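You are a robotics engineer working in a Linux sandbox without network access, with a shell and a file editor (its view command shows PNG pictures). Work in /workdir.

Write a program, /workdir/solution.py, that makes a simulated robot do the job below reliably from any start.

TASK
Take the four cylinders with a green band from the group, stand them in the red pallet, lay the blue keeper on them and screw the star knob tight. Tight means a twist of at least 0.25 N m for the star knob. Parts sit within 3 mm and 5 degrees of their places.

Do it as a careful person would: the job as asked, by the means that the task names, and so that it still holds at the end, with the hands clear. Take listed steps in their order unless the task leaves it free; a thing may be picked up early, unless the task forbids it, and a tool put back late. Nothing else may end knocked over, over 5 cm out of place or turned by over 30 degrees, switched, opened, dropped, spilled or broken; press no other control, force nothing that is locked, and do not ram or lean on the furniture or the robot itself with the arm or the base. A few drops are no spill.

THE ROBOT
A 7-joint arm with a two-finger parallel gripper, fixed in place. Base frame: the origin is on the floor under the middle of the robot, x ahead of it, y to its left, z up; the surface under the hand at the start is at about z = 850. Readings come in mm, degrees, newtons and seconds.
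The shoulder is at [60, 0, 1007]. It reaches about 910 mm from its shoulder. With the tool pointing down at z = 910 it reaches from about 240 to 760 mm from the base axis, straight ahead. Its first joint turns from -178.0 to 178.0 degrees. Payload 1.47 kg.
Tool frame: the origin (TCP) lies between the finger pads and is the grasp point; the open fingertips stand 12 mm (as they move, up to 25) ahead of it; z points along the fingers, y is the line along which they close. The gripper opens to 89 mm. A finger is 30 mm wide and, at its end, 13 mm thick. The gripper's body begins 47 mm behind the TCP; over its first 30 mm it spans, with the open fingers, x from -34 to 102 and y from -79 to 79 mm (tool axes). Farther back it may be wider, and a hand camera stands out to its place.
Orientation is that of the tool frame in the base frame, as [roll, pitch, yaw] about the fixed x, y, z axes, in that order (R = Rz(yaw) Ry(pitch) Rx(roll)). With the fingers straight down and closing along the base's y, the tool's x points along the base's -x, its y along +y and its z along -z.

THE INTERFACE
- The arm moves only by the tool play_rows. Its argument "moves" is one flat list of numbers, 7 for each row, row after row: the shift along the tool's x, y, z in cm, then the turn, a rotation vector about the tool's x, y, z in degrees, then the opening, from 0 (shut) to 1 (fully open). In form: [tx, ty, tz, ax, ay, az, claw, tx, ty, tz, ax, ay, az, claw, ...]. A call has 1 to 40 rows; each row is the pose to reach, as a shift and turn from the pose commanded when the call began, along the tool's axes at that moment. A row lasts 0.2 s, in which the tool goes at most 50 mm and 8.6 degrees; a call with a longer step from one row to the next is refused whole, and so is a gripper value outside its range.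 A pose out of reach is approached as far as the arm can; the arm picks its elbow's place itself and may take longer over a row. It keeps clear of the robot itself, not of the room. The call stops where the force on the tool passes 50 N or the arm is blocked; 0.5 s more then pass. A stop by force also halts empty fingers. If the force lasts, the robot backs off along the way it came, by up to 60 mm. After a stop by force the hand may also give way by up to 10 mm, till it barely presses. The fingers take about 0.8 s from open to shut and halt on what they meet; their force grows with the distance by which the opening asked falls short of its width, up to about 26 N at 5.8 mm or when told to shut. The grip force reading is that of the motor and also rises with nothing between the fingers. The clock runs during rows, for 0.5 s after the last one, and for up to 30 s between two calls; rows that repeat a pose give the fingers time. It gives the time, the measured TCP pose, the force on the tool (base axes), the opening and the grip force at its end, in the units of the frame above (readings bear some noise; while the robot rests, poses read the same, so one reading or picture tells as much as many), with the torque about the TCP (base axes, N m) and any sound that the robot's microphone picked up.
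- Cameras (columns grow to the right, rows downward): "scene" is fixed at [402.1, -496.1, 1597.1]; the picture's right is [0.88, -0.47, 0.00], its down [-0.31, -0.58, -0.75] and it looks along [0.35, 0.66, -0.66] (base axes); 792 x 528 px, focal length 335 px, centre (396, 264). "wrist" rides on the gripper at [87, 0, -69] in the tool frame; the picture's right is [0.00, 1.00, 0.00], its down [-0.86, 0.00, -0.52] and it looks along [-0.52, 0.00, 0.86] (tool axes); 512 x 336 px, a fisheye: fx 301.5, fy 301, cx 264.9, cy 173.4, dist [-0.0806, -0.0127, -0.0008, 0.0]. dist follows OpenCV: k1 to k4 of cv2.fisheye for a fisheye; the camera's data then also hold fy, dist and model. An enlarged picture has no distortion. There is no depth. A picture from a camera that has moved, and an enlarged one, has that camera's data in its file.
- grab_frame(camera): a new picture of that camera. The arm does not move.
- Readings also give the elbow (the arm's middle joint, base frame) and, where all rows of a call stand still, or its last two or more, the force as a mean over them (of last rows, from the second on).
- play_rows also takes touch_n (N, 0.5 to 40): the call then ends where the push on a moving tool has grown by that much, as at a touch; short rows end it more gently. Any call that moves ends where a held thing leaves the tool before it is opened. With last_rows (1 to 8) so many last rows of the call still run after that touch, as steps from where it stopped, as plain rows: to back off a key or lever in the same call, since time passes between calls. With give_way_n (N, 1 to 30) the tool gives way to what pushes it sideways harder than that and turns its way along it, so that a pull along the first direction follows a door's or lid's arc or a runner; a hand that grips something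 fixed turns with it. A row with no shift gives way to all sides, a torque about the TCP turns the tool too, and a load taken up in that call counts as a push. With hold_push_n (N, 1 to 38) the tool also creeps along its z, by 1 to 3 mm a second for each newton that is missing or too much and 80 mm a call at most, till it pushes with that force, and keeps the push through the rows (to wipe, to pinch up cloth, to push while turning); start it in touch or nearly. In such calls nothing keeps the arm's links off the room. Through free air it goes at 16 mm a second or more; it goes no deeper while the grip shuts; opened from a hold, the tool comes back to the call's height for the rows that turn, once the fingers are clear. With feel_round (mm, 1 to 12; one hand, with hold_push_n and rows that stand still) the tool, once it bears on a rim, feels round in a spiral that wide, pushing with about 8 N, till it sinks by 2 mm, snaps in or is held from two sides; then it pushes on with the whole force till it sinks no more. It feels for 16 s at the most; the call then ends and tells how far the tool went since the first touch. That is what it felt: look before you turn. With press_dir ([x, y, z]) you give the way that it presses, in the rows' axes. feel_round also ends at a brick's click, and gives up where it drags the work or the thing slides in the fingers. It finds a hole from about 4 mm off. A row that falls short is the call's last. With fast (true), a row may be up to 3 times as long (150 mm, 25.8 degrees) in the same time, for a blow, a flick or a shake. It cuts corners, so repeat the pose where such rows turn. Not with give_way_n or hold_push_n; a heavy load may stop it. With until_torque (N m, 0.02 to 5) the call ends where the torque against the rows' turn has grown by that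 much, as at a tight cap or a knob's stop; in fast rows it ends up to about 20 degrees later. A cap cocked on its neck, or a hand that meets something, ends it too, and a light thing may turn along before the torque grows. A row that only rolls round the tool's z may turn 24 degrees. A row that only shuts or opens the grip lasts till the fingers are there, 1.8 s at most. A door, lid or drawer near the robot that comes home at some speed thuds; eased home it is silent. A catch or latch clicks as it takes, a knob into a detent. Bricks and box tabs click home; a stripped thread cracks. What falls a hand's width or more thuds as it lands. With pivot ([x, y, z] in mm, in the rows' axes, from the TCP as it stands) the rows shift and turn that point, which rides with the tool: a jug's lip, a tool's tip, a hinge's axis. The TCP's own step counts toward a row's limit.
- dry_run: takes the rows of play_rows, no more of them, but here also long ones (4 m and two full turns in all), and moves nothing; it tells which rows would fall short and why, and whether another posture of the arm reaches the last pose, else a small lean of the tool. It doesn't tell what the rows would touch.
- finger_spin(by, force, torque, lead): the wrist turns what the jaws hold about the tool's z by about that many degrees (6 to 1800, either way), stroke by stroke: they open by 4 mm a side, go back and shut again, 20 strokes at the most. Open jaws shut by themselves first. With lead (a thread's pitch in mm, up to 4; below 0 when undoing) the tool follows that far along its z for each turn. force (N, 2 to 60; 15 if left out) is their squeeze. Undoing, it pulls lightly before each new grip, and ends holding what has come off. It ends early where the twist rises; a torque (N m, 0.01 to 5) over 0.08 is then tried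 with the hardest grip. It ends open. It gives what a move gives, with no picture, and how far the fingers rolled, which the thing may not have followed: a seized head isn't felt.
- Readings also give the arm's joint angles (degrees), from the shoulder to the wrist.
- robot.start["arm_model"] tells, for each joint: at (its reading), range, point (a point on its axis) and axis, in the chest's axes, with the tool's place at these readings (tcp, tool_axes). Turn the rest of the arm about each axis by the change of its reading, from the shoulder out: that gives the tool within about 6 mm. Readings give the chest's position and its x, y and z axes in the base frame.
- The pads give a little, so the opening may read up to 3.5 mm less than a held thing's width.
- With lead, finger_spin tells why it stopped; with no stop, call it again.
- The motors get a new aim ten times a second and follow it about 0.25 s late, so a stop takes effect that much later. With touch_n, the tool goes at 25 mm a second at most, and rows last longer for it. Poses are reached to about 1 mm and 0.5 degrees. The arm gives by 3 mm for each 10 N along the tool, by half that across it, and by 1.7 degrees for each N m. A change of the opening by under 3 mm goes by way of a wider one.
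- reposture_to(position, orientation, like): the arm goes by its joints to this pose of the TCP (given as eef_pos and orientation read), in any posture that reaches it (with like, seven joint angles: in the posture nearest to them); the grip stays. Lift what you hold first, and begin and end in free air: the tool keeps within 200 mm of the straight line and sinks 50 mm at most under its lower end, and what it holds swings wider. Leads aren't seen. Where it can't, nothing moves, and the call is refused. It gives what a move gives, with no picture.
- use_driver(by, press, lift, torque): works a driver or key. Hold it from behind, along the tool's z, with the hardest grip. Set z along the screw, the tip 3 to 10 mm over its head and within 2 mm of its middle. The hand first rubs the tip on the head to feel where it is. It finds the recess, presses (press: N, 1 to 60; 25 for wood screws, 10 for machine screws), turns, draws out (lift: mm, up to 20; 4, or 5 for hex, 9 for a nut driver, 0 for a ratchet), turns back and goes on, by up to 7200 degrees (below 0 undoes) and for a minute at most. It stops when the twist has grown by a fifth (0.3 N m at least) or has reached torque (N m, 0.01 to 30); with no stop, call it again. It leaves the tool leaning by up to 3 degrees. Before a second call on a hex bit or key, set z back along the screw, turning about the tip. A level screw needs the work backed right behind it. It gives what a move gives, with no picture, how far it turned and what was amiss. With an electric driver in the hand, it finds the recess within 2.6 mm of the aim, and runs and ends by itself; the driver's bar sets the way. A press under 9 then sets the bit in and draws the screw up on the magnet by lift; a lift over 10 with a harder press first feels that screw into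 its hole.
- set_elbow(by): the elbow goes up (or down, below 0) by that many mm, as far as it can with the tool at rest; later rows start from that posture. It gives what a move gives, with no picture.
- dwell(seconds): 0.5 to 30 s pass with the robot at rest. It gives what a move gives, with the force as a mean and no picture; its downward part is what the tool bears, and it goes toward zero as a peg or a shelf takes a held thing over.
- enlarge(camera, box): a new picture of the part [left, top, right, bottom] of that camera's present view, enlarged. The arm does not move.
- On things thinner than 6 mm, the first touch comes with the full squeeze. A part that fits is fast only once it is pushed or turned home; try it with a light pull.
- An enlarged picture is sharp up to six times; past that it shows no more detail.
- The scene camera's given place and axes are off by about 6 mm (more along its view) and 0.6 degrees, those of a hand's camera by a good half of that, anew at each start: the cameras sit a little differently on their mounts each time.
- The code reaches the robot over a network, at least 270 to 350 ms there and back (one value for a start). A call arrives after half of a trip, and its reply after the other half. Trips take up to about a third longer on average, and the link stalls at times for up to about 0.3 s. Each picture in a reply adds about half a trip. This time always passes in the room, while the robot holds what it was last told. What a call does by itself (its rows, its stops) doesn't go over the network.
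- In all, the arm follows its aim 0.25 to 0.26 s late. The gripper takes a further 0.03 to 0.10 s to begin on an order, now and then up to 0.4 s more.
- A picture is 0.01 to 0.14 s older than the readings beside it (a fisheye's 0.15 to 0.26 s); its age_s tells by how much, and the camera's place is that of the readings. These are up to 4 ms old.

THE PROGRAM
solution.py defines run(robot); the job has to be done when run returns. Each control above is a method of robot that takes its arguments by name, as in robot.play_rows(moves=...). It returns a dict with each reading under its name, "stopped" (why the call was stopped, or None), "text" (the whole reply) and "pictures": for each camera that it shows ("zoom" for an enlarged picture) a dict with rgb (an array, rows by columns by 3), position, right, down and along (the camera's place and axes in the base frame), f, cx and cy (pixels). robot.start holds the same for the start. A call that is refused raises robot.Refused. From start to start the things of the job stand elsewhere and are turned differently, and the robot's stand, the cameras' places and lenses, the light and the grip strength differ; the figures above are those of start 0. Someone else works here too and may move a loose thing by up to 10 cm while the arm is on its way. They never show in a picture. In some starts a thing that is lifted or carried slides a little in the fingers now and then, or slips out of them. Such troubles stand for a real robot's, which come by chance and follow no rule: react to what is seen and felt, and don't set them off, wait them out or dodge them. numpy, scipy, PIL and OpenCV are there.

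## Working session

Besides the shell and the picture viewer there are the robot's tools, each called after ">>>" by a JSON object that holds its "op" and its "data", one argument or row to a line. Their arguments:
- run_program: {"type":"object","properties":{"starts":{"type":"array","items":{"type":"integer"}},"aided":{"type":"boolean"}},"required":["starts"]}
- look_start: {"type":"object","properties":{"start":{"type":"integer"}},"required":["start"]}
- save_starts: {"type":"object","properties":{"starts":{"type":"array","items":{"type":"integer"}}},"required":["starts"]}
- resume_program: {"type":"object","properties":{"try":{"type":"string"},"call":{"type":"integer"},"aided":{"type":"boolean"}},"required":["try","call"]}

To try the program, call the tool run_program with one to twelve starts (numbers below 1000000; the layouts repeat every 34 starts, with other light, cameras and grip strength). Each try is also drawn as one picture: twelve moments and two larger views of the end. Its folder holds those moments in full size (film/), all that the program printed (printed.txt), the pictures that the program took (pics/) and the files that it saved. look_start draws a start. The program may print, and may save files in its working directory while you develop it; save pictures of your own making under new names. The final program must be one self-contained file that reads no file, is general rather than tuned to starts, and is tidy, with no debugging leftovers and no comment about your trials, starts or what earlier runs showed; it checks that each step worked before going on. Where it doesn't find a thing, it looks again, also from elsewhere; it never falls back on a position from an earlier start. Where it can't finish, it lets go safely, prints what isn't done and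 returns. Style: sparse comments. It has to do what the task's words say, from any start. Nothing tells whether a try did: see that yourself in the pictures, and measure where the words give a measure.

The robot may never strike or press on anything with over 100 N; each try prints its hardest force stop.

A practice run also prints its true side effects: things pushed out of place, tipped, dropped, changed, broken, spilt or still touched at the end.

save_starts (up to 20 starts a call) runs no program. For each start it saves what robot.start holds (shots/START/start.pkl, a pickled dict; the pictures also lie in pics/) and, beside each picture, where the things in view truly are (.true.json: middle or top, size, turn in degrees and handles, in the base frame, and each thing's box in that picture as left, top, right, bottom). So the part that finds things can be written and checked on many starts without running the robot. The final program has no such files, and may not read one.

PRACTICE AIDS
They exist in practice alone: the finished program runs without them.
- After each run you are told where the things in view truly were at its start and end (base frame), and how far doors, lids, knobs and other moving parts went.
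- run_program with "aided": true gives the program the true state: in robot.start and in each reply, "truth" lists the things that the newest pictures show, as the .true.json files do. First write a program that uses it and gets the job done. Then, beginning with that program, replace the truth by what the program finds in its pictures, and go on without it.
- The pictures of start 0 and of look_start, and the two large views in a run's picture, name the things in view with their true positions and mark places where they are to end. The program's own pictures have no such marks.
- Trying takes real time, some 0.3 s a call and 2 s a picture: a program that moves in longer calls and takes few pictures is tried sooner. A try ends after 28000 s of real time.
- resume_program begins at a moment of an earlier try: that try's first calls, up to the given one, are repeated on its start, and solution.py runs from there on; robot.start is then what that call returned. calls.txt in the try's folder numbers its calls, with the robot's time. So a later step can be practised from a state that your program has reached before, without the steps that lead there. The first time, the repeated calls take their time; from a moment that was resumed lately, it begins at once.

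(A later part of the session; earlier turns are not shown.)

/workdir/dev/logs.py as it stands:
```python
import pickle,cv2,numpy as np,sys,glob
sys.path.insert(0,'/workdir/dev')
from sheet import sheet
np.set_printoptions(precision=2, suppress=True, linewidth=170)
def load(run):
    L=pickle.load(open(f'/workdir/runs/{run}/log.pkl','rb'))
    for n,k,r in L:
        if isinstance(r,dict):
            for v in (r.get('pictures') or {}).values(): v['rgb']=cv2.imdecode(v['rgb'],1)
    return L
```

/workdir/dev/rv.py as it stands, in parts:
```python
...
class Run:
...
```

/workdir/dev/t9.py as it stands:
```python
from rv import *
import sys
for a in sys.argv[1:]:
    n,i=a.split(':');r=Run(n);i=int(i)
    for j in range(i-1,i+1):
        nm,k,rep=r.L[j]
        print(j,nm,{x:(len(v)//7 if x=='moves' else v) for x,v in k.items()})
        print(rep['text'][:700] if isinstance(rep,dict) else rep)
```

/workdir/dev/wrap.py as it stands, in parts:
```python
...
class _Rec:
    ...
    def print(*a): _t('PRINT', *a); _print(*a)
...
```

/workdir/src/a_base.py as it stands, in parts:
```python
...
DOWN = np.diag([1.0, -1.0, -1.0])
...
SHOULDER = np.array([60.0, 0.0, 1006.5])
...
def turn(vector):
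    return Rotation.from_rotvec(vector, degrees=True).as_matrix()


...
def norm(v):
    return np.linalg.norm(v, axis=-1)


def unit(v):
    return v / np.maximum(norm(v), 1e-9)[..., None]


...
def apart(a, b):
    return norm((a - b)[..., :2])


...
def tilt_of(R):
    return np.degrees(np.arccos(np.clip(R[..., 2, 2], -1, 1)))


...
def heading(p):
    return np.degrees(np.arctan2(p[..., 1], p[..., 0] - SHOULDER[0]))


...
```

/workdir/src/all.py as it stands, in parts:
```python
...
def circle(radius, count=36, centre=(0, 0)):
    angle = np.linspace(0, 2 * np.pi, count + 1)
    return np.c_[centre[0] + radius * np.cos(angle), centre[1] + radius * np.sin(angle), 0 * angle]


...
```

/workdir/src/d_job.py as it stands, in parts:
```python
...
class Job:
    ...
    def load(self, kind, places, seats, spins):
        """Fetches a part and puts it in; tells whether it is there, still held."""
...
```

```bash
cd /workdir && sed -n '1,200p' runs/030_start102/trace.txt | grep -v shows_in | cut -c1-170 | sed -n '14,85p'
```

```text
#87 fitted examine Cylinder [544.  305.  934.6] tilt 1.0 sup [0.83]
#87 take_on [ 0.8  0.6 31.1] axis [-0.  -0.6  0. ] open 45.8
#87 route to [ 239.  358. 1011.] z 966..1011 len 316 twist 3
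#88 call play_rows t=211 p=[239.  357.6 978.7] F=[-0.6, -0.5, -6.3] T=[-0.06, 0.01, -0.01] o=45.5  
#89 fitted sight Pallet [186.9 324.2 850. ] tilt 0.0 sup [0.49]
#90 fitted examine Cylinder [240.1 358.1 945.3] tilt 0.7 sup [0.84]
#90 take_on [ 0.9  0.7 33.4] axis [ 0.1 -0.9  0. ] open 45.5
#92 call play_rows t=219 p=[240.3 357.6 954.5] F=[-0.9, -2.4, 2.4] T=[-0.1, -0.01, 0.01] o=45.5  
#93 fitted examine Cylinder [241.4 358.1 921.6] tilt 0.7 sup [0.87]
#93 take_on [ 0.3  0.6 32.9] axis [ 0.1 -1.8  0. ] open 45.5
#118 fitted review Pallet [185.9 324.3 850. ] tilt 0.0 sup [0.78 0.94 0.87]
#124 identify Cylinder [184.  574.9 908.1] tilt 0.7 sup [0.87 1.   0.71]
#124 choose_grasp [184. 575. 939.] r 588 twist -52 lean 4
#127 fitted grip Cylinder [183.2 575.1 908.4] tilt 0.3 sup [0.76]
#130 call play_rows t=298 p=[183.  575.4 939.1] F=[0.2, 0.2, -0.2] T=[0.02, 0.0, 0.02] o=69.6  
#130 take_on [ 1.8 -0.  30.7] axis [0.1 4.2 0. ] open 69.6
#133 fitted examine Cylinder [184.6 574.9 933.5] tilt 0.7 sup [0.92]
#133 take_on [ 1.2  0.6 32.1] axis [0.4 4.3 0. ] open 46.6
#133 route to [ 152.  379. 1004.] z 967..1004 len 200 twist -43
#134 call play_rows t=315 p=[150.6 378.9 979.9] F=[-0.6, -0.1, -6.1] T=[-0.01, 0.01, 0.04] o=46.6  
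#135 fitted sight Pallet [185.9 324.8 850. ] tilt 0.0 sup [0.42]
#136 fitted examine Cylinder [152.4 377.5 946.6] tilt 0.7 sup [0.9]
#136 take_on [ 0.4  0.6 33.3] axis [0.1 4.8 0. ] open 46.6
#139 call play_rows t=324 p=[149.6 380.9 952. ] F=[-0.2, -0.2, -0.3] T=[-0.01, 0.05, -0.01] o=46.6  
#140 fitted examine Cylinder [151.5 379.  918.9] tilt 0.5 sup [0.81]
#140 take_on [ 0.1  0.6 33.2] axis [0.  4.1 0. ] open 46.6
#165 fitted review Pallet [185.4 324.6 850. ] tilt 0.0 sup [0.71 0.87 0.79]
#171 identify Cylinder [388.3 522.5 909.8] tilt 0.1 sup [0.77 0.57 0.66]
#171 choose_grasp [388. 523. 941.] r 617 twist 8 lean 0
#174 fitted grip Cylinder [388.9 521.7 909.8] tilt 0.3 sup [0.8]
#178 call play_rows t=400 p=[388.5 522.4 940.8] F=[-0.4, 0.6, -0.7] T=[0.01, -0.01, 0.01] o=69.0  
#178 take_on [-0.   0.8 31. ] axis [0.1 0.2 0. ] open 69.0
#181 fitted examine Cylinder [388.5 521.7 934.3] tilt 0.5 sup [0.83]
#181 take_on [-0.4  0.3 32. ] axis [ 0.3 -0.6  0. ] open 46.0
#181 route to [ 132.  290. 1011.] z 967..1011 len 541 twist -134
#182 call play_rows t=430 p=[131.6 290.3 979.3] F=[-0.3, -0.3, -6.7] T=[-0.03, -0.02, 0.01] o=45.6  
#183 call play_rows t=431 p=[131.8 290.3 979.2] F=[-0.3, -1.2, -7.3] T=[0.01, 0.02, 0.01] o=45.6  
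#184 fitted sight Pallet [185.6 325.3 850. ] tilt 0.0 sup [0.35]
#185 fitted examine Cylinder [131.3 291.2 947.4] tilt 0.2 sup [0.88]
#185 take_on [-0.3  0.7 31.8] axis [ 0.4 -0.6  0. ] open 45.6
#188 call play_rows t=440 p=[131.7 292.2 953.4] F=[-0.3, 0.8, -6.3] T=[0.0, -0.02, 0.0] o=45.6 stopped in row 18: the force on the tool chan 
#189 fitted examine Cylinder [131.3 292.8 921.6] tilt 0.1 sup [0.89]
#189 take_on [-0.2  0.6 31.8] axis [ 0.3 -0.5  0. ] open 45.6
#214 fitted review Pallet [185.9 324.9 850. ] tilt 0.0 sup [0.71 0.78 0.76]
#220 identify Cylinder [361.5 696.6 909.5] tilt 0.3 sup [0.85 0.71 0.82]
#220 choose_grasp [361. 695. 940.] r 758 twist -13 lean 25
#223 fitted grip Cylinder [364.  696.3 909.7] tilt 0.3 sup [0.62]
#227 call play_rows t=526 p=[363.9 694.7 940. ] F=[-0.2, -0.2, -0.2] T=[0.01, 0.01, -0.02] o=69.4  
#227 take_on [-11.3  -0.1  28.2] axis [ -0. -25.   0.] open 69.4
#230 fitted examine Cylinder [362.8 696.7 935.6] tilt 1.3 sup [0.74]
#230 take_on [-11.6   0.1  28.3] axis [  0.4 -25.9   0. ] open 46.1
#230 route to [309. 566. 966.] z 966..966 len 140 twist -14
#231 call play_rows t=538 p=[318.2 586.7 965.9] F=[0.6, 0.0, -0.1] T=[0.0, 0.02, 0.0] o=46.1 stopped in row 9: the force on the tool chang 
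#233 PRINT Setback: the banded cylinder has slid down onto the table.
#256 fitted review Pallet [186.4 324.2 850. ] tilt 0.0 sup [0.7  0.77 0.68]
#262 identify Cylinder [335.  656.8 871.9] tilt 90.4 sup [0.83 0.8  0.87]
#262 choose_grasp [329. 627. 879.] r 682 twist -12 lean 55
#264 PRINT Setback: the arm fell short while travelling.
#265 PRINT Setback: the arm fell short while rising.
#289 fitted review Pallet [185.4 324.4 850. ] tilt 0.0 sup [0.67 0.81 0.71]
#295 identify Cylinder [335.2 656.8 872.4] tilt 90.5 sup [0.85 0.78 0.85]
#295 choose_grasp [329. 627. 879.] r 682 twist -12 lean 54
#297 PRINT Setback: the arm fell short while travelling.
#298 PRINT Setback: the arm fell short while rising.
#322 fitted review Pallet [185.5 324.6 850. ] tilt 0.0 sup [0.68 0.81 0.79]
#328 identify Cylinder [335.4 657.2 871.3] tilt 90.3 sup [0.87 0.83 0.83]
#328 choose_grasp [329. 628. 880.] r 683 twist -12 lean 50
#331 fitted grip Cylinder [336.4 656.9 871.4] tilt 89.7 sup [0.85]
#335 call play_rows t=740 p=[334.5 634.4 933.3] F=[-0.2, 0.4, -0.5] T=[-0.06, 0.03, 0.01] o=68.7 stopped in row 7: the arm was blocked (forear 
#335 PRINT Setback: the arm was stopped while reaching for the banded cylinder.
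#359 fitted review Pallet [185.5 324.5 850. ] tilt 0.0 sup [0.72 0.81 0.75]
#365 identify Cylinder [335.5 656.5 872.8] tilt 90.8 sup [0.8 0.8 0.8]
```

```bash
cd /workdir && grep -v shows_in runs/030_start108/trace.txt | cut -c1-170 | head -32; cd dev; python - <<'E'
from rv import *
r=Run('030_start108')
for i,(n,k,rep) in enumerate(r.L):
    if isinstance(rep,str):
        for j in range(i-6,i+4):
            n,k,rep=r.L[j]
            print(j,n,{x:(len(v)//7 if x=='moves' else np.round(v).tolist()) for x,v in k.items() if x!='camera'}, rep if isinstance(rep,str) else (rep.get('eef_pos'),rep.get('orientation'),rep.get('joint angles')))
        break
E
```

```text
#14 PRINT Setback: reposture_to was refused: it found no way there; nothing moved.
#18 PRINT Setback: reposture_to was refused: it found no way there; nothing moved.
#22 PRINT Setback: reposture_to was refused: it found no way there; nothing moved.
#26 PRINT Setback: reposture_to was refused: it found no way there; nothing moved.
#47 identify Pallet [191.6 392.  850. ] tilt 0.0 sup [0.35 0.5  0.94]
#55 fitted calibrate Pallet [191.8 398.6 850. ] tilt 0.0 sup [0.9  0.98 0.97 0.98 0.97 0.79 0.98]
#57 calibrate [ 94.89  -0.49 -72.32   0.28  -0.02   0.02]
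#63 identify Cylinder [371.7 352.5 909.9] tilt 0.3 sup [0.73 0.75 0.75]
#63 choose_grasp [372. 353. 941.] r 471 twist -71 lean 0
#66 fitted grip Cylinder [372.5 353.4 909.5] tilt 0.3 sup [0.68]
#70 call play_rows t=139 p=[372.9 352.3 939.7] F=[-0.2, 0.5, -0.1] T=[0.02, -0.02, -0.03] o=69.0  
#70 take_on [ 1.1  0.2 30.1] axis [ 0.2 -0.3  0. ] open 69.0
#73 fitted examine Cylinder [372.5 353.5 934.9] tilt 0.8 sup [0.9]
#73 take_on [ 0.1  0.  30.9] axis [ 0.2 -0.9  0. ] open 45.5
#73 route to [ 223.  453. 1012.] z 966..1012 len 198 twist 0
#74 call play_rows t=157 p=[223.  454.2 978.3] F=[-0.3, -1.2, -5.7] T=[0.03, -0.02, -0.02] o=45.5  
#75 fitted sight Pallet [191.8 397.6 850. ] tilt 0.0 sup [0.5]
#76 fitted examine Cylinder [223.2 454.4 947.5] tilt 0.5 sup [0.9]
#76 take_on [ 0.1  0.1 30.8] axis [ 0.1 -1.   0. ] open 45.5
#78 call play_rows t=165 p=[224.3 453.7 952.7] F=[-0.2, 1.4, 4.1] T=[-0.03, -0.15, -0.02] o=45.5  
#79 fitted examine Cylinder [224.8 454.  921.2] tilt 0.5 sup [0.84]
#79 take_on [-0.1  0.4 31.5] axis [ 0.1 -1.5  0. ] open 45.5
#87 PRINT Setback: reposture_to was refused: it found no way there; nothing moved.
#91 PRINT Setback: reposture_to was refused: it found no way there; nothing moved.
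#95 PRINT Setback: reposture_to was refused: it found no way there; nothing moved.
#99 PRINT Setback: reposture_to was refused: it found no way there; nothing moved.
#103 PRINT Setback: reposture_to was refused: it found no way there; nothing moved.
#107 PRINT Setback: reposture_to was refused: it found no way there; nothing moved.
#111 PRINT Setback: reposture_to was refused: it found no way there; nothing moved.
#115 PRINT Setback: reposture_to was refused: it found no way there; nothing moved.
#119 PRINT Setback: reposture_to was refused: it found no way there; nothing moved.
#140 fitted review Pallet [191.8 397.8 850. ] tilt 0.0 sup [0.74 0.96 0.84]
8 reposture_to {'position': [494.0, 77.0, 1266.0], 'orientation': [180.0, -31.0, 10.0], 'like': [10.0, 0.0, 0.0, 90.0, 0.0, 90.0, 0.0]} ([493.5, 77.1, 1265.9], [-179.9, -31.2, 9.9], [10.2, -24.4, 0.0, 103.3, 0.0, 69.9, 0.3])
9 grab_frame {} (None, None, None)
10 reposture_to {'position': [442.0, -220.0, 1266.0], 'orientation': [180.0, -31.0, -30.0], 'like': [-30.0, 0.0, 0.0, 90.0, 0.0, 90.0, 0.0]} ([442.9, -219.5, 1266.3], [179.8, -31.0, -29.6], [-27.7, -24.2, -1.4, 103.0, -1.1, 70.2, 0.7])
11 grab_frame {} (None, None, None)
12 reposture_to {'position': [-34.0, 531.0, 1266.0], 'orientation': [180.0, -31.0, 100.0], 'like': [100.0, 0.0, 0.0, 90.0, 0.0, 90.0, 0.0]} ([-33.4, 530.1, 1266.1], [-179.8, -30.9, 99.9], [94.5, -5.9, 5.0, 86.0, 0.9, 68.9, -0.5])
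13 grab_frame {} (None, None, None)
14 reposture_to {'position': [51.0, 359.0, 1266.0], 'orientation': [180.0, -31.0, 92.0], 'like': [92.0, 0.0, 0.0, 90.0, 0.0, 90.0, 0.0]} it found no way there; nothing moved
15 play_rows {'moves': 4} ([-33.4, 530.2, 1266.3], [-179.9, -30.9, 99.8], [94.5, -5.8, 5.0, 85.9, 0.9, 68.9, -0.5])
16 reposture_to {'position': [-34.0, 531.0, 1266.0], 'orientation': [180.0, -31.0, 100.0], 'like': [100.0, 0.0, 0.0, 90.0, 0.0, 90.0, 0.0]} ([-33.4, 530.2, 1266.3], [-179.9, -30.9, 99.8], [94.5, -5.8, 5.0, 85.9, 0.9, 68.9, -0.5])
17 grab_frame {} (None, None, None)
```

View /workdir/runs/030_start102/film.png

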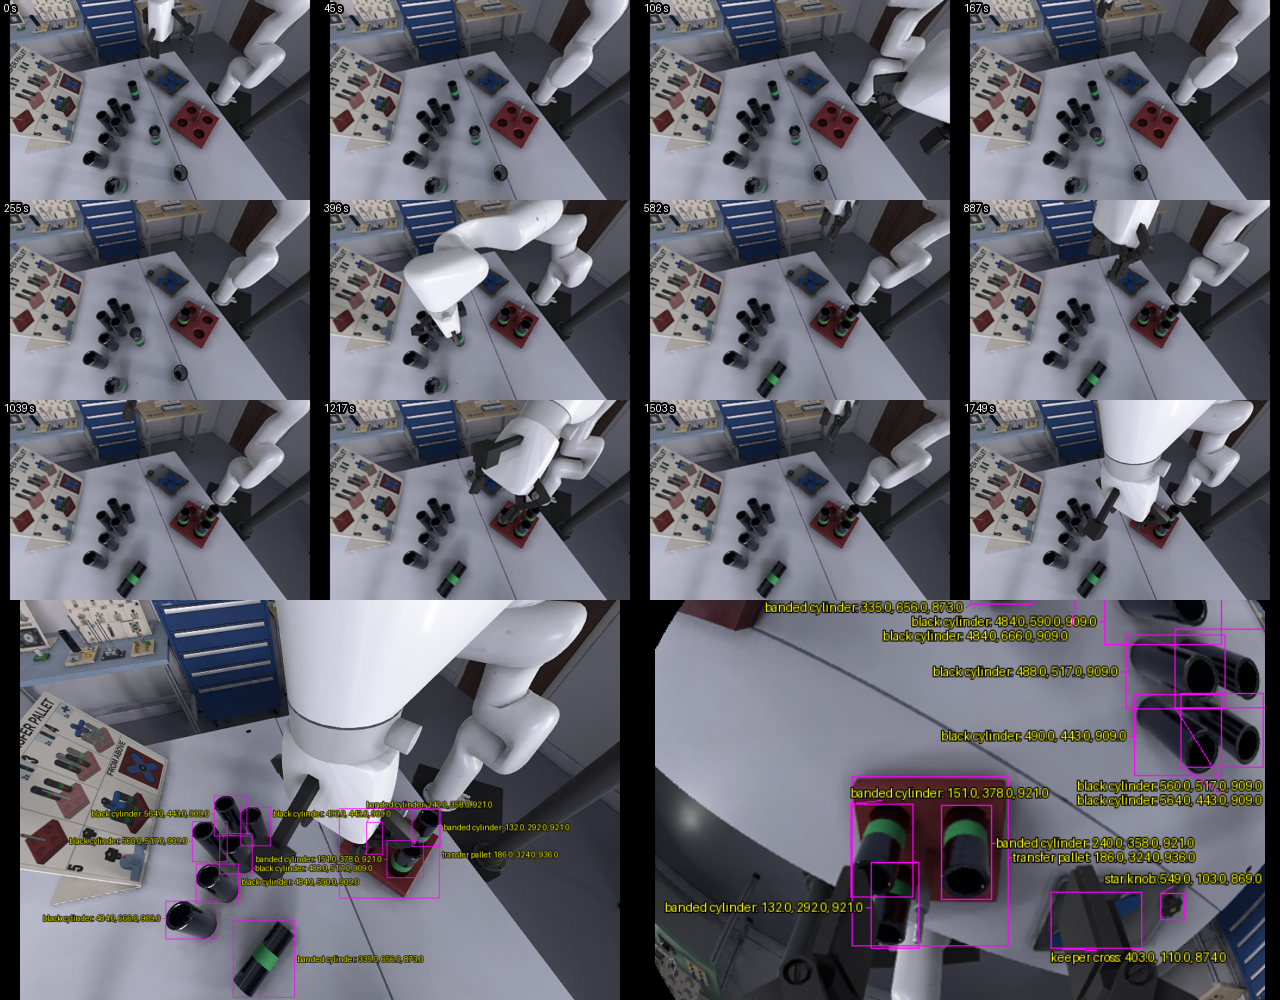

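```bash
cd /workdir/dev && python t9.py 030_start102:231 030_start102:264 030_start102:265 030_start102:335 | grep -vE "chest|ft_torque|gripper_force|joints allow"; python - <<'E'
from rv import *
r=Run('030_start102')
import collections
print(collections.Counter(rep['stopped'] for n,k,rep in r.L if isinstance(rep,dict) and rep.get('stopped')))
r=Run('030_start108')
print(sorted(set((round(float(heading(np.array(k['position'])))),round(float(apart(np.array(k['position']),SHOULDER))),isinstance(rep,str)) for n,k,rep in r.L if n=='reposture_to' and heading(np.array(k['position']))>80)))
E
```

```text
230 enlarge {'camera': 'wrist', 'box': [124.99197928836128, 118.9447116991683, 395.3700001729713, 336.0]}
1.46 times; it has an f, cx and cy of its own
231 play_rows {'moves': 15, 'touch_n': 4}
time_s: 537.9
eef_pos: [317.7, 587.2, 967.0]
orientation: [179.7, -25.7, 80.3]
contact_force: [0.6, 0.0, -0.1]
opening: 46.1
joint angles: [36.0, 19.8, 31.9, 104.5, -6.7, 33.8, -11.3]
elbow: [157.8, 105.5, 1264.5]
stopped in row 9: the force on the tool changed by as much as was asked; the commanded pose now lies on the row's line, as far along as the tool got
263 play_rows {'moves': 4}
time_s: 599.4
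eef_pos: [55.5, 537.6, 1212.4]
orientation: [180.0, -39.9, 90.5]
contact_force: [-0.3, -0.2, -0.7]
mean force: [0.07, 0.05, 0.19]
opening: 68.9
joint angles: [49.6, -19.0, 33.8, 109.5, 18.5, 47.3, -12.5]
elbow: [4.6, -20.4, 1295.9]
264 play_rows {'moves': 23}
time_s: 605.0
eef_pos: [329.3, 631.2, 948.1]
orientation: [179.4, -56.1, 79.3]
contact_force: [0.2, -0.2, 0.5]
mean force: [-0.02, -0.48, 0.05]
opening: 68.9
joint angles: [26.4, 33.5, 50.2, 114.9, 31.1, -16.3, -55.2]
elbow: [213.0, 121.2, 1233.0]
the forearm leant on something, up to 37 N
hardest press of base, trunk or arm so far: 37 N
264 play_rows {'moves': 23}
time_s: 605.0
eef_pos: [329.3, 631.2, 948.1]
orientation: [179.4, -56.1, 79.3]
contact_force: [0.2, -0.2, 0.5]
mean force: [-0.02, -0.48, 0.05]
opening: 68.9
joint angles: [26.4, 33.5, 50.2, 114.9, 31.1, -16.3, -55.2]
elbow: [213.0, 121.2, 1233.0]
the forearm leant on something, up to 37 N
hardest press of base, trunk or arm so far: 37 N
265 play_rows {'moves': 12}
time_s: 608.3
eef_pos: [330.0, 630.0, 996.9]
orientation: [-180.0, -54.7, 78.6]
contact_force: [-0.8, 0.1, -0.5]
mean force: [0.02, -0.23, 0.07]
opening: 68.9
joint angles: [30.3, 23.6, 43.8, 113.5, 34.1, -6.4, -51.0]
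elbow: [174.7, 108.6, 1262.0]
the forearm leant on something, up to 37 N
hardest press of base, trunk or arm so far: 37 N
334 play_rows {'moves': 3}
time_s: 737.6
eef_pos: [331.0, 627.4, 935.6]
orientation: [-179.9, -49.7, 78.4]
contact_force: [0.2, -0.5, 0.0]
mean force: [-0.08, -0.1, -0.24]
opening: 68.7
joint angles: [35.8, 28.2, 35.4, 114.8, 17.7, -7.5, -36.5]
elbow: [183.9, 129.3, 1244.8]
hardest press of base, trunk or arm so far: 43 N
335 play_rows {'moves': 15, 'touch_n': 4}
time_s: 739.8
eef_pos: [334.5, 632.8, 933.7]
orientation: [178.6, -51.8, 79.5]
contact_force: [-0.2, 0.4, -0.5]
opening: 68.7
joint angles: [35.5, 30.5, 36.1, 114.0, 16.3, -10.7, -37.0]
elbow: [195.0, 132.8, 1236.2]
the forearm leant on something, up to 56 N
hardest press of base, trunk or arm so far: 56 N
stops so far: 1
stopped in row 7: the arm was blocked (forearm on something outside); the commanded pose is now the measured one
Counter({'stopped in row 7: the arm was blocked (forearm on something outside); the commanded pose is now the measured one': 3, 'stopped in row 8: the arm was blocked (forearm on something outside); the commanded pose is now the measured one': 3, 'stopped in row 3: the arm was blocked (forearm on something outside); the commanded pose is now the measured one': 2, 'stopped in row 2: the arm was blocked (forearm on something outside); the commanded pose is now the measured one': 2, "stopped in row 18: the force on the tool changed by as much as was asked; the commanded pose now lies on the row's line, as far along as the tool got": 1, "stopped in row 9: the force on the tool changed by as much as was asked; the commanded pose now lies on the row's line, as far along as the tool got": 1, 'stopped in row 9: the arm was blocked (forearm on something outside); the commanded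 pose is now the measured one': 1, 'stopped in row 4: the arm was blocked (forearm on something outside); the commanded pose is now the measured one': 1})
[(90, 322, False), (90, 326, False), (90, 328, True), (90, 334, True), (90, 335, True), (90, 336, True), (90, 337, True), (90, 338, True), (90, 339, True), (90, 340, True), (90, 341, True), (90, 343, True), (90, 345, True), (90, 441, False), (91, 347, True), (91, 348, True), (91, 349, True), (91, 350, True), (91, 356, True), (91, 359, True), (92, 359, True), (92, 502, False), (93, 360, False), (93, 361, False), (95, 506, False), (100, 502, False), (100, 506, False), (100, 508, False), (100, 510, False), (100, 514, False), (100, 515, False), (100, 516, False), (100, 517, False), (100, 518, False), (100, 519, False), (100, 520, False), (100, 521, False), (100, 523, False), (100, 525, False), (100, 527, False), (100, 528, False), (100, 529, False), (100, 530, False), (100, 536, False), (100, 539, False)]
```

```bash
cd /workdir/dev && python - <<'E'
from rv import *
r=Run('030_start102')
m=r.L[0][2]['arm_model']
for k,v in m.items(): print(k,np.round(v,2).tolist() if k!='names' else v)
print(r.L[0][2].keys())
E
ls /workdir/dev /workdir/runs/030_start102/film
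```

```text
at [37.58, -6.7, -1.24, 90.87, -0.15, 95.83, -143.69]
range [[-175.0, 175.0], [-116.0, 118.0], [-175.0, 175.0], [-3.0, 181.0], [-175.0, 175.0], [-95.0, 178.0], [-175.0, 175.0]]
point [[60.0, 0.0, 0.0], [60.0, 0.0, 0.0], [32.9, -20.8, 291.0], [74.9, 10.0, 297.1], [343.2, 207.1, 409.0], [343.2, 207.1, 409.0], [404.4, 252.1, 312.0]]
axis [[0.0, 0.0, 1.0], [-0.61, 0.79, 0.0], [-0.09, -0.07, 0.99], [-0.59, 0.81, 0.0], [0.8, 0.59, 0.1], [-0.59, 0.81, 0.0], [0.0, 0.0, -1.0]]
/workdir/dev:
a1.py
a2.py
a3.py
a4.py
a5.py
arm0.py
base0.py
base1.py
cal0.pkl
e1.py
e10.py
e2.py
e3.py
e4.py
e5.py
e6.py
e7.py
e8.py
e9.py
ed.py
k1.py
k2.py
k3.py
k4.py
layouts.pkl
logs.py
m1.py
m2.py
m3.py
rv.py
sheet.py
t1.py
t2.py
t3.py
t4.py
t5.py
t6.py
t7.py
t8.py
t9.py
tr.sh
vis0.py
wrap.py
x1.py
x2.py
x3.py
x4.py
x5.py
x6.py

/workdir/runs/030_start102/film:
00_0s.png
01_45s.png
02_106s.png
03_167s.png
04_255s.png
05_396s.png
06_582s.png
07_887s.png
08_1039s.png
09_1217s.png
10_1503s.png
11_1749s.pngTraceback (most recent call last):
  File "<stdin>", line 4, in <module>
    return _wrapfunc(a, 'round', decimals=decimals, out=out)
    return _wrapit(obj, method, *args, **kwds)
    result = getattr(arr, method)(*args, **kwds)
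numpy._core._exceptions._UFuncOutputCastingError: Cannot cast ufunc 'multiply' output from dtype('float64') to dtype('bool') with casting rule 'same_kind'
```

```bash
cd /workdir/dev && python - <<'E'
from rv import *
r=Run('030_start102')
for i in range(228,237):
    n,k,rep=r.L[i]
    if 'eef_pos' in rep: print(i,n,rep['time_s'],rep['eef_pos'],rep['contact_force'],rep.get('mean force'),rep['ft_torque'],rep['opening'],rep['gripper_force'],[l for l in rep['text'].split('\n') if 'sound' in l or 'thud' in l or 'heard' in l])
print(np.array(r.L[231][1]['moves']).reshape(-1,7).round(2))
print(r.trace[r.trace.index('#230 route')-200:][:100])
E
grep -h -c "slid down" ../runs/0[23]*/printed.txt | sort | uniq -c; grep -l "leant on" -r ../runs/0[23]*/calls.txt | head; head -c 600 ../runs/030_start102/calls.txt
```

```text
228 play_rows 528.1 [363.2, 695.3, 940.0] [-1.6, 1.1, 0.3] [-1.31, 0.34, 0.31] [-0.05, 0.04, -0.05] 46.1 27.7 []
229 play_rows 530.8 [361.5, 695.7, 965.9] [0.3, 0.1, -6.3] [-0.06, 0.18, -6.37] [0.0, -0.01, -0.01] 46.1 27.7 []
231 play_rows 537.9 [317.7, 587.2, 967.0] [0.6, 0.0, -0.1] None [0.0, 0.02, 0.0] 46.1 0.0 []
232 play_rows 539.9 [317.8, 587.0, 966.5] [0.1, 0.3, 0.1] [0.06, -0.02, 0.01] [0.01, 0.0, -0.03] 60.9 0.1 []
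233 play_rows 543.4 [318.2, 585.6, 1030.0] [-0.2, -0.1, 0.1] [-0.08, -0.14, -0.18] [-0.03, -0.01, -0.02] 60.9 0.1 []
234 play_rows 545.8 [318.6, 585.8, 1048.0] [0.1, -0.4, 0.6] [-0.1, 0.01, 0.16] [0.02, 0.01, 0.02] 60.9 0.1 []
235 play_rows 549.7 [277.1, 493.2, 1159.5] [0.4, 0.5, -0.2] [-0.27, -0.03, 0.0] [0.01, -0.01, 0.0] 60.9 0.0 []
236 play_rows 551.8 [277.1, 493.3, 1159.5] [-0.6, -0.1, 0.0] [-0.12, 0.13, 0.29] [0.01, 0.01, 0.02] 88.7 0.1 []
[[ -0.36  -0.09  -0.14  -0.01   0.03  -0.01   0.  ]
 [ -0.96  -0.23  -0.42  -0.03   0.09  -0.02   0.  ]
 [ -1.99  -0.48  -0.89  -0.06   0.18  -0.04   0.  ]
 [ -3.62  -0.88  -1.63  -0.1    0.34  -0.08   0.  ]
 [ -5.26  -1.28  -2.38  -0.15   0.49  -0.11   0.  ]
 [ -6.89  -1.69  -3.12  -0.2    0.64  -0.14   0.  ]
 [ -8.52  -2.09  -3.87  -0.25   0.79  -0.18   0.  ]
 [-10.16  -2.5   -4.61  -0.29   0.95  -0.21   0.  ]
 [-11.18  -2.76  -5.08  -0.32   1.04  -0.23   0.  ]
 [-11.78  -2.91  -5.36  -0.34   1.1   -0.25   0.  ]
 [-12.14  -3.    -5.52  -0.35   1.13  -0.25   0.  ]
 [-12.34  -3.05  -5.61  -0.36   1.15  -0.26   0.  ]
 [-12.47  -3.08  -5.66  -0.36   1.16  -0.26   0.  ]
 [-12.47  -3.08  -5.66  -0.36   1.16  -0.26   0.  ]
 [-12.47  -3.08  -5.66  -0.36   1.16  -0.26   0.  ]]
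27 take_on [-11.3  -0.1  28.2] axis [ -0. -25.   0.] open 69.4
#230 fitted examine Cylinder [362.8 6
     69 0
      2 1
      1 2
1 1.6 s play_rows
2 5.5 s reposture_to
3 5.8 s grab_frame
4 8.6 s reposture_to
5 8.9 s grab_frame
6 11.7 s reposture_to
7 12.0 s grab_frame
8 14.1 s reposture_to
9 14.4 s grab_frame
10 27.4 s reposture_to
11 27.8 s grab_frame
12 29.7 s reposture_to
13 30.1 s grab_frame
14 32.8 s reposture_to
15 33.2 s grab_frame
16 35.9 s reposture_to
17 36.2 s grab_frame
18 38.8 s reposture_to
19 39.1 s grab_frame
20 41.8 s reposture_to
21 42.1 s grab_frame
22 44.8 s reposture_to
23 45.1 s grab_frame
24 57.8 s reposture_to
25 58.2 s enlarge
26 60.0 s reposture_to
27 60.4 s enlarge
28 62.0 s reposture_to
29 62
```

```bash
cd /workdir/dev && cat > t10.py <<'E'
from rv import *
import glob,os,sys
def joints(r,i):
    m=r.L[0][2]['arm_model'];q=r.L[i][2]['joint angles'];out=[]
    for k in (3,4,6):
        p=np.array(m['point'][k],float)
        for j in reversed(range(k)):
            R=turn(unit(np.array(m['axis'][j]))*(q[j]-m['at'][j]));p=m['point'][j]+R@(p-m['point'][j])
        out.append(p+[0,0,1006.5])
    return out
def guess(p,R):
    z=R[:,2];a=p-246.8*z;d=SHOULDER-a
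    return a+76*unit(d-(d@z)*z)
if __name__=='__main__':
  r=Run('030_start102')
  obs=[(240,358,980,23.5),(151,378,980,23.5),(132,292,980,23.5),(186,324,1022,4)]
  for i,(n,k,rep) in enumerate(r.L):
    if isinstance(rep,dict) and 'leant' in rep.get('text',''):
        e,w,j7=joints(r,i);g=guess(*r.pose[i])
        ds=[]
        for x,y,z,rad in obs:
            pts=circle(rad,24,(x,y))+z*Z;u=unit(e-w);t=np.clip((pts-w)@u,0,350);d=norm(pts-w-t[:,None]*u);ds.append((round(d.min()),round(t[d.argmin()])))
        print(i,re.search(r'up to (\d+)',rep['text']).group(1),bool(rep['stopped']),e.round(),w.round(),(g-w).round(),ds)
  E=[]
  for d in sorted(glob.glob('../runs/0[23][089]_*')):
    try: r=Run(os.path.basename(d))
    except Exception: continue
    le=[i for i,(n,k,rep) in enumerate(r.L) if isinstance(rep,dict) and 'leant' in rep.get('text','')]
    if le: print(d,le[:8],[re.search(r'.*leant.*',r.L[i][2]['text']).group(0) for i in le[:2]])
    for i,(n,k,rep) in enumerate(r.L):
        if isinstance(rep,dict) and 'eef_pos' in rep and r.pose[i][0][2]<1100:
            e,w,j7=joints(r,i);E.append([tilt_of(r.pose[i][1]@DOWN),*(guess(*r.pose[i])-w),w[2],e[2]])
  E=np.array(E)
  for a,b in ((0,10),(10,30),(30,45),(45,70)):
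    S=E[(E[:,0]>=a)&(E[:,0]<b)];print(a,b,len(S),np.percentile(norm(S[:,1:4]),[50,90,100]).round(),S[:,3].min().round(),S[:,3].max().round(),'wz',S[:,4].min().round(),'ez',S[:,5].min().round())
E
python t10.py
```

```text
264 37 False [ 212.  120. 1232.] [ 222.  420. 1049.] [ 29. -21. -22.] [(81, 0), (91, 0), (138, 61), (79, 66)]
265 37 False [ 173.  108. 1260.] [ 227.  416. 1100.] [ 29. -20. -18.] [(125, 0), (135, 0), (172, 52), (115, 48)]
297 43 False [ 207.  121. 1236.] [ 226.  417. 1048.] [ 26. -18. -17.] [(77, 0), (91, 0), (137, 60), (78, 64)]
298 43 False [ 172.  107. 1261.] [ 229.  412. 1097.] [ 26. -17. -15.] [(121, 0), (132, 0), (169, 49), (111, 46)]
335 56 True [ 193.  133. 1237.] [ 242.  417. 1037.] [ 16. -10.  -7.] [(67, 0), (95, 0), (138, 72), (78, 72)]
336 5 False [ 159.  110. 1265.] [ 246.  414. 1112.] [16. -9. -6.] [(136, 0), (153, 0), (186, 61), (128, 51)]
367 40 False [ 208.  120. 1235.] [ 228.  417. 1048.] [ 27. -18. -17.] [(78, 0), (93, 0), (138, 59), (79, 64)]
368 40 False [ 174.  107. 1260.] [ 230.  412. 1096.] [ 26. -17. -16.] [(121, 0), (132, 0), (169, 49), (111, 47)]
400 11 False [ 204.  121. 1237.] [ 224.  417. 1049.] [ 29. -22. -20.] [(79, 0), (91, 0), (137, 59), (78, 64)]
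402 14 False [ 204.  121. 1237.] [ 224.  418. 1049.] [ 29. -22. -20.] [(79, 0), (91, 0), (137, 59), (78, 64)]
403 14 False [ 204.  121. 1237.] [ 224.  418. 1049.] [ 29. -22. -20.] [(79, 0), (91, 0), (137, 59), (78, 64)]
404 24 False [ 206.  122. 1235.] [ 224.  419. 1049.] [ 29. -21. -20.] [(80, 0), (92, 0), (138, 61), (79, 65)]
405 56 True [ 209.  122. 1233.] [ 222.  421. 1050.] [ 29. -21. -20.] [(81, 0), (92, 0), (138, 62), (79, 67)]
406 16 False [ 171.  108. 1261.] [ 226.  417. 1104.] [ 29. -19. -18.] [(129, 0), (138, 0), (174, 53), (118, 49)]
437 35 False [ 265.  110. 1193.] [ 211.  430. 1059.] [ 35. -35. -48.] [(94, 20), (97, 0), (141, 71), (82, 77)]
439 45 False [ 264.  110. 1193.] [ 210.  430. 1059.] [ 35. -36. -48.] [(94, 20), (96, 0), (140, 71), (81, 77)]
440 46 False [ 267.  109. 1190.] [ 213.  431. 1059.] [ 35. -37. -51.] [(94, 20), (98, 0), (142, 77), (82, 77)]
441 47 False [ 267.  109. 1191.] [ 213.  430. 1059.] [ 35. -37. -50.] [(93, 20), (98, 0), (141, 76), (82, 76)]
442 57 True [ 259.  107. 1201.] [ 212.  430. 1071.] [ 36. -36. -49.] [(105, 16), (108, 0), (149, 70), (90, 74)]
479 58 True [ 191.  135. 1238.] [ 245.  416. 1034.] [15. -8. -6.] [(65, 0), (95, 5), (137, 73), (77, 73)]
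480 4 False [ 158.  110. 1265.] [ 248.  414. 1113.] [14. -7. -5.] [(137, 0), (155, 0), (187, 62), (129, 51)]
515 56 True [ 192.  131. 1239.] [ 244.  414. 1037.] [14. -8. -6.] [(66, 0), (96, 2), (138, 70), (78, 71)]
552 52 True [ 191.  134. 1238.] [ 242.  416. 1036.] [15. -9. -7.] [(66, 0), (94, 4), (137, 72), (77, 72)]
589 57 True [ 192.  134. 1237.] [ 243.  417. 1036.] [ 16. -10.  -7.] [(67, 0), (95, 5), (138, 72), (78, 73)]
590 10 False [ 159.  111. 1264.] [ 247.  414. 1111.] [16. -9. -6.] [(135, 0), (153, 0), (186, 62), (128, 51)]
621 8 False [ 206.  122. 1235.] [ 223.  420. 1049.] [ 29. -22. -22.] [(80, 0), (91, 0), (137, 61), (79, 66)]
623 13 False [ 207.  122. 1235.] [ 223.  419. 1049.] [ 29. -22. -21.] [(80, 0), (91, 0), (138, 61), (79, 66)]
624 18 False [ 208.  122. 1235.] [ 223.  420. 1050.] [ 29. -22. -21.] [(81, 0), (92, 0), (138, 61), (79, 66)]
625 24 False [ 207.  122. 1235.] [ 223.  420. 1049.] [ 29. -22. -22.] [(80, 0), (91, 0), (138, 61), (79, 66)]
626 57 True [ 210.  123. 1232.] [ 223.  423. 1050.] [ 29. -22. -21.] [(82, 0), (93, 0), (139, 64), (80, 69)]
627 14 False [ 168.  108. 1262.] [ 226.  418. 1108.] [ 30. -20. -18.] [(134, 0), (143, 0), (178, 54), (122, 49)]
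658 28 False [ 208.  121. 1234.] [ 225.  418. 1048.] [ 28. -20. -20.] [(78, 0), (91, 0), (137, 60), (78, 65)]
660 35 False [ 206.  122. 1235.] [ 225.  418. 1048.] [ 28. -20. -19.] [(78, 0), (91, 0), (137, 60), (78, 65)]
661 36 False [ 207.  122. 1235.] [ 225.  418. 1048.] [ 29. -20. -19.] [(79, 0), (91, 0), (137, 60), (78, 65)]
662 49 False [ 208.  121. 1234.] [ 225.  418. 1048.] [ 28. -20. -19.] [(78, 0), (91, 0), (137, 60), (78, 65)]
663 57 True [ 209.  120. 1234.] [ 224.  418. 1049.] [ 28. -20. -19.] [(79, 0), (92, 0), (138, 60), (79, 65)]
664 23 False [ 172.  106. 1261.] [ 229.  414. 1103.] [ 28. -18. -18.] [(127, 0), (138, 0), (174, 50), (116, 46)]
700 55 True [ 191.  135. 1237.] [ 245.  417. 1035.] [16. -9. -6.] [(65, 0), (95, 6), (138, 73), (77, 74)]
701 12 False [ 158.  111. 1265.] [ 248.  415. 1113.] [15. -8. -5.] [(137, 0), (155, 0), (187, 63), (129, 52)]
732 36 False [ 273.  110. 1183.] [ 212.  434. 1062.] [ 35. -37. -53.] [(97, 26), (101, 0), (143, 81), (84, 81)]
733 36 False [ 217.  103. 1237.] [ 214.  432. 1116.] [ 39. -39. -53.] [(147, 2), (149, 0), (183, 68), (127, 66)]
764 37 False [ 207.  120. 1236.] [ 229.  416. 1048.] [ 26. -17. -16.] [(77, 0), (93, 0), (138, 59), (79, 64)]
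765 37 False [ 173.  107. 1260.] [ 232.  412. 1097.] [ 25. -17. -15.] [(121, 0), (133, 0), (169, 49), (112, 46)]
802 57 True [ 190.  132. 1239.] [ 242.  415. 1038.] [15. -9. -6.] [(67, 0), (95, 2), (138, 70), (77, 71)]
834 21 False [ 204.  122. 1237.] [ 226.  418. 1048.] [ 27. -19. -18.] [(78, 0), (92, 0), (137, 60), (78, 65)]
836 31 False [ 206.  122. 1236.] [ 226.  418. 1048.] [ 27. -19. -18.] [(78, 0), (92, 0), (138, 60), (78, 65)]
837 42 False [ 205.  122. 1236.] [ 226.  418. 1048.] [ 27. -19. -18.] [(78, 0), (92, 0), (138, 60), (78, 65)]
838 52 True [ 206.  121. 1236.] [ 226.  417. 1048.] [ 27. -19. -18.] [(78, 0), (92, 0), (138, 60), (78, 64)]
839 7 False [ 169.  107. 1262.] [ 230.  415. 1105.] [ 27. -17. -15.] [(130, 0), (140, 0), (176, 51), (119, 47)]
../runs/030_start102 [264, 265, 297, 298, 335, 336, 367, 368] ['the forearm leant on something, up to 37 N', 'the forearm leant on something, up to 37 N']
0 10 3467 [ 5. 20. 46.] -7.0 2.0 wz 1131.0 ez 1159.0
10 30 320 [12. 25. 52.] -13.0 3.0 wz 1088.0 ez 1137.0
30 45 72 [15. 37. 54.] -34.0 3.0 wz 1089.0 ez 1173.0
45 70 152 [37. 57. 76.] -53.0 -4.0 wz 1034.0 ez 1137.0
```

```bash
cd /workdir/dev && grep -l layouts.pkl *.py; for f in t5.py t7.py; do echo "## $f"; cat $f; done; python - <<'E'
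import pickle
L=pickle.load(open('layouts.pkl','rb'));print(type(L),len(L));k=list(L)[0] if isinstance(L,dict) else 0;print(str(L[k])[:900])
E
```

```text
## t5.py
from rv import *
def surveys(r):
    G=r.calls('grab_frame');out=[];cur=[]
    for i in G:
        if cur and (i-cur[-1]>2): out.append(cur);cur=[]
        cur.append(i)
    out.append(cur);return [g[-7:] for g in out if len(g)>=7]
def show(r,g,verbose=True):
    S=Survey([r.view(i) for i in g]);T={(t['name'],*t['centre']):t for i in g for t in r.truth(i)}.values();msg=f'{r.name} {g[0]} '
    def rep(ps,tr):
        if not tr: return f'{len(ps)}? '
        tr=np.array([t['centre'] for t in tr]);D=apart(np.array(ps).reshape(-1,1,3),tr[None])
        return '['+' '.join(f'{d:.0f}' if d<35 else 'x' for d in D.min(1))+']'+'MISS'*(D.min(0,initial=99)>35).sum()+' '
    for k,n in NAMES.items(): msg+=k.__name__[:3]+rep(S.places[k],[t for t in T if t['name']==n])
    if verbose: print(msg+rep([t.t for t in S.tubes],[t for t in T if 'cyl' in t['name']]))
    im=np.dstack([S.bare*120,S.bare*120,S.bare*120+S.clutter*150]).clip(0,255).astype(np.uint8)
    for p in [t.t for t in S.tubes]: cv2.circle(im,tuple(map(int,cells(p)[::-1])),9,(0,0,255),1)
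    for p in S.places[Knob]: cv2.circle(im,tuple(map(int,cells(p)[::-1])),5,(0,255,255),2)
    return im[::-1,::-1][30:450,30:550]
if __name__=='__main__':
    ims=[]
    for a in sys.argv[1:]:
        n,*k=a.split(':');r=Run(n);G=surveys(r)
        ims+=[show(r,G[int(j)]) for j in (k or range(len(G)))]
    sheet(ims,'/workdir/pics/s_a.png',min(4,len(ims)),.9)
## t7.py
from rv import *
import glob,sys,os
class Band(Cylinder):
    def edges(self, eye): return super().edges(eye)[:1]
rows=[]
for d in sorted(glob.glob('../runs/027_*')):
    r=Run(os.path.basename(d))
    for m in re.finditer(r'#(\d+) (?:identify|fitted review) Pallet \[(.*?)\].*sup \[(.*?)\]',r.trace):
        k=int(m.group(1))
        if np.median(np.array(m.group(3).split(),float))<.33: continue
        vs=[r.view(i) for i in (k-4,k-2,k)]
        T={tuple(t['centre']):t for i in (k-4,k-2,k) for t in r.truth(i)}.values()
        P=[t for t in T if t['name']==NAMES[Pallet]]
        if not P: continue
        pal=true_part(Pallet,P[0]); kp=any(t['name']==NAMES[Keeper] and t['centre'][2]>950 for t in T)
        for p in Pallet.POCKETS:
            s=pal.t+pal.R@p+71*Z
            tr=any(t['name']==NAMES[Cylinder] and norm(s-t['centre'])<5 for t in T)
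            try: b=Band(s).fitted(vs,(3,3,5,1.5,1.5,3))
            except Exception as e: print('exc',e); continue
            c=Cylinder(s).fitted(vs,(3,3,5,1.5,1.5,3))
            rows.append((tr,kp,b.support.sum(),norm(b.t-s),np.median(c.support),c.support.mean()))
rows=np.array(rows)
for tr in (0,1):
    for kp in (0,1):
        A=rows[(rows[:,0]==tr)&(rows[:,1]==kp)]
        if len(A): print(tr,kp,len(A),np.percentile(A[:,2:],[0,2,50,98,100],axis=0).round(2).T.tolist())
<class 'dict'> 34
[{'name': 'transfer pallet', 'centre': [186.0, 324.0, 936.0], 'size': [180.0, 180.0, 172.0], 'yaw': 77.0, 'tilt': 0, 'foot_top_z': [850.0, 1022.0], 'box': [165, 76, 302, 214]}, {'name': 'banded cylinder', 'centre': [324.0, 483.0, 909.0], 'size': [47.0, 47.0, 118.0], 'yaw': 151.0, 'tilt': 0, 'foot_top_z': [850.0, 968.0], 'box': [308, 202, 350, 270]}, {'name': 'banded cylinder', 'centre': [544.0, 306.0, 909.0], 'size': [47.0, 47.0, 118.0], 'yaw': 142.0, 'tilt': 0, 'foot_top_z': [850.0, 968.0], 'box': [215, 280, 244, 334]}, {'name': 'banded cylinder', 'centre': [363.0, 696.0, 909.0], 'size': [47.0, 47.0, 118.0], 'yaw': 90.0, 'tilt': 0, 'foot_top_z': [850.0, 968.0], 'box': [401, 211, 452, 276]}, {'name': 'banded cylinder', 'centre': [184.0, 575.0, 909.0], 'size': [47.0, 47.0, 118.0], 'yaw': -93.0, 'tilt': 0, 'foot_top_z': [850.0, 968.0], 'box': [369, 130, 425, 196]}, {'name': 'keeper cross',
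```

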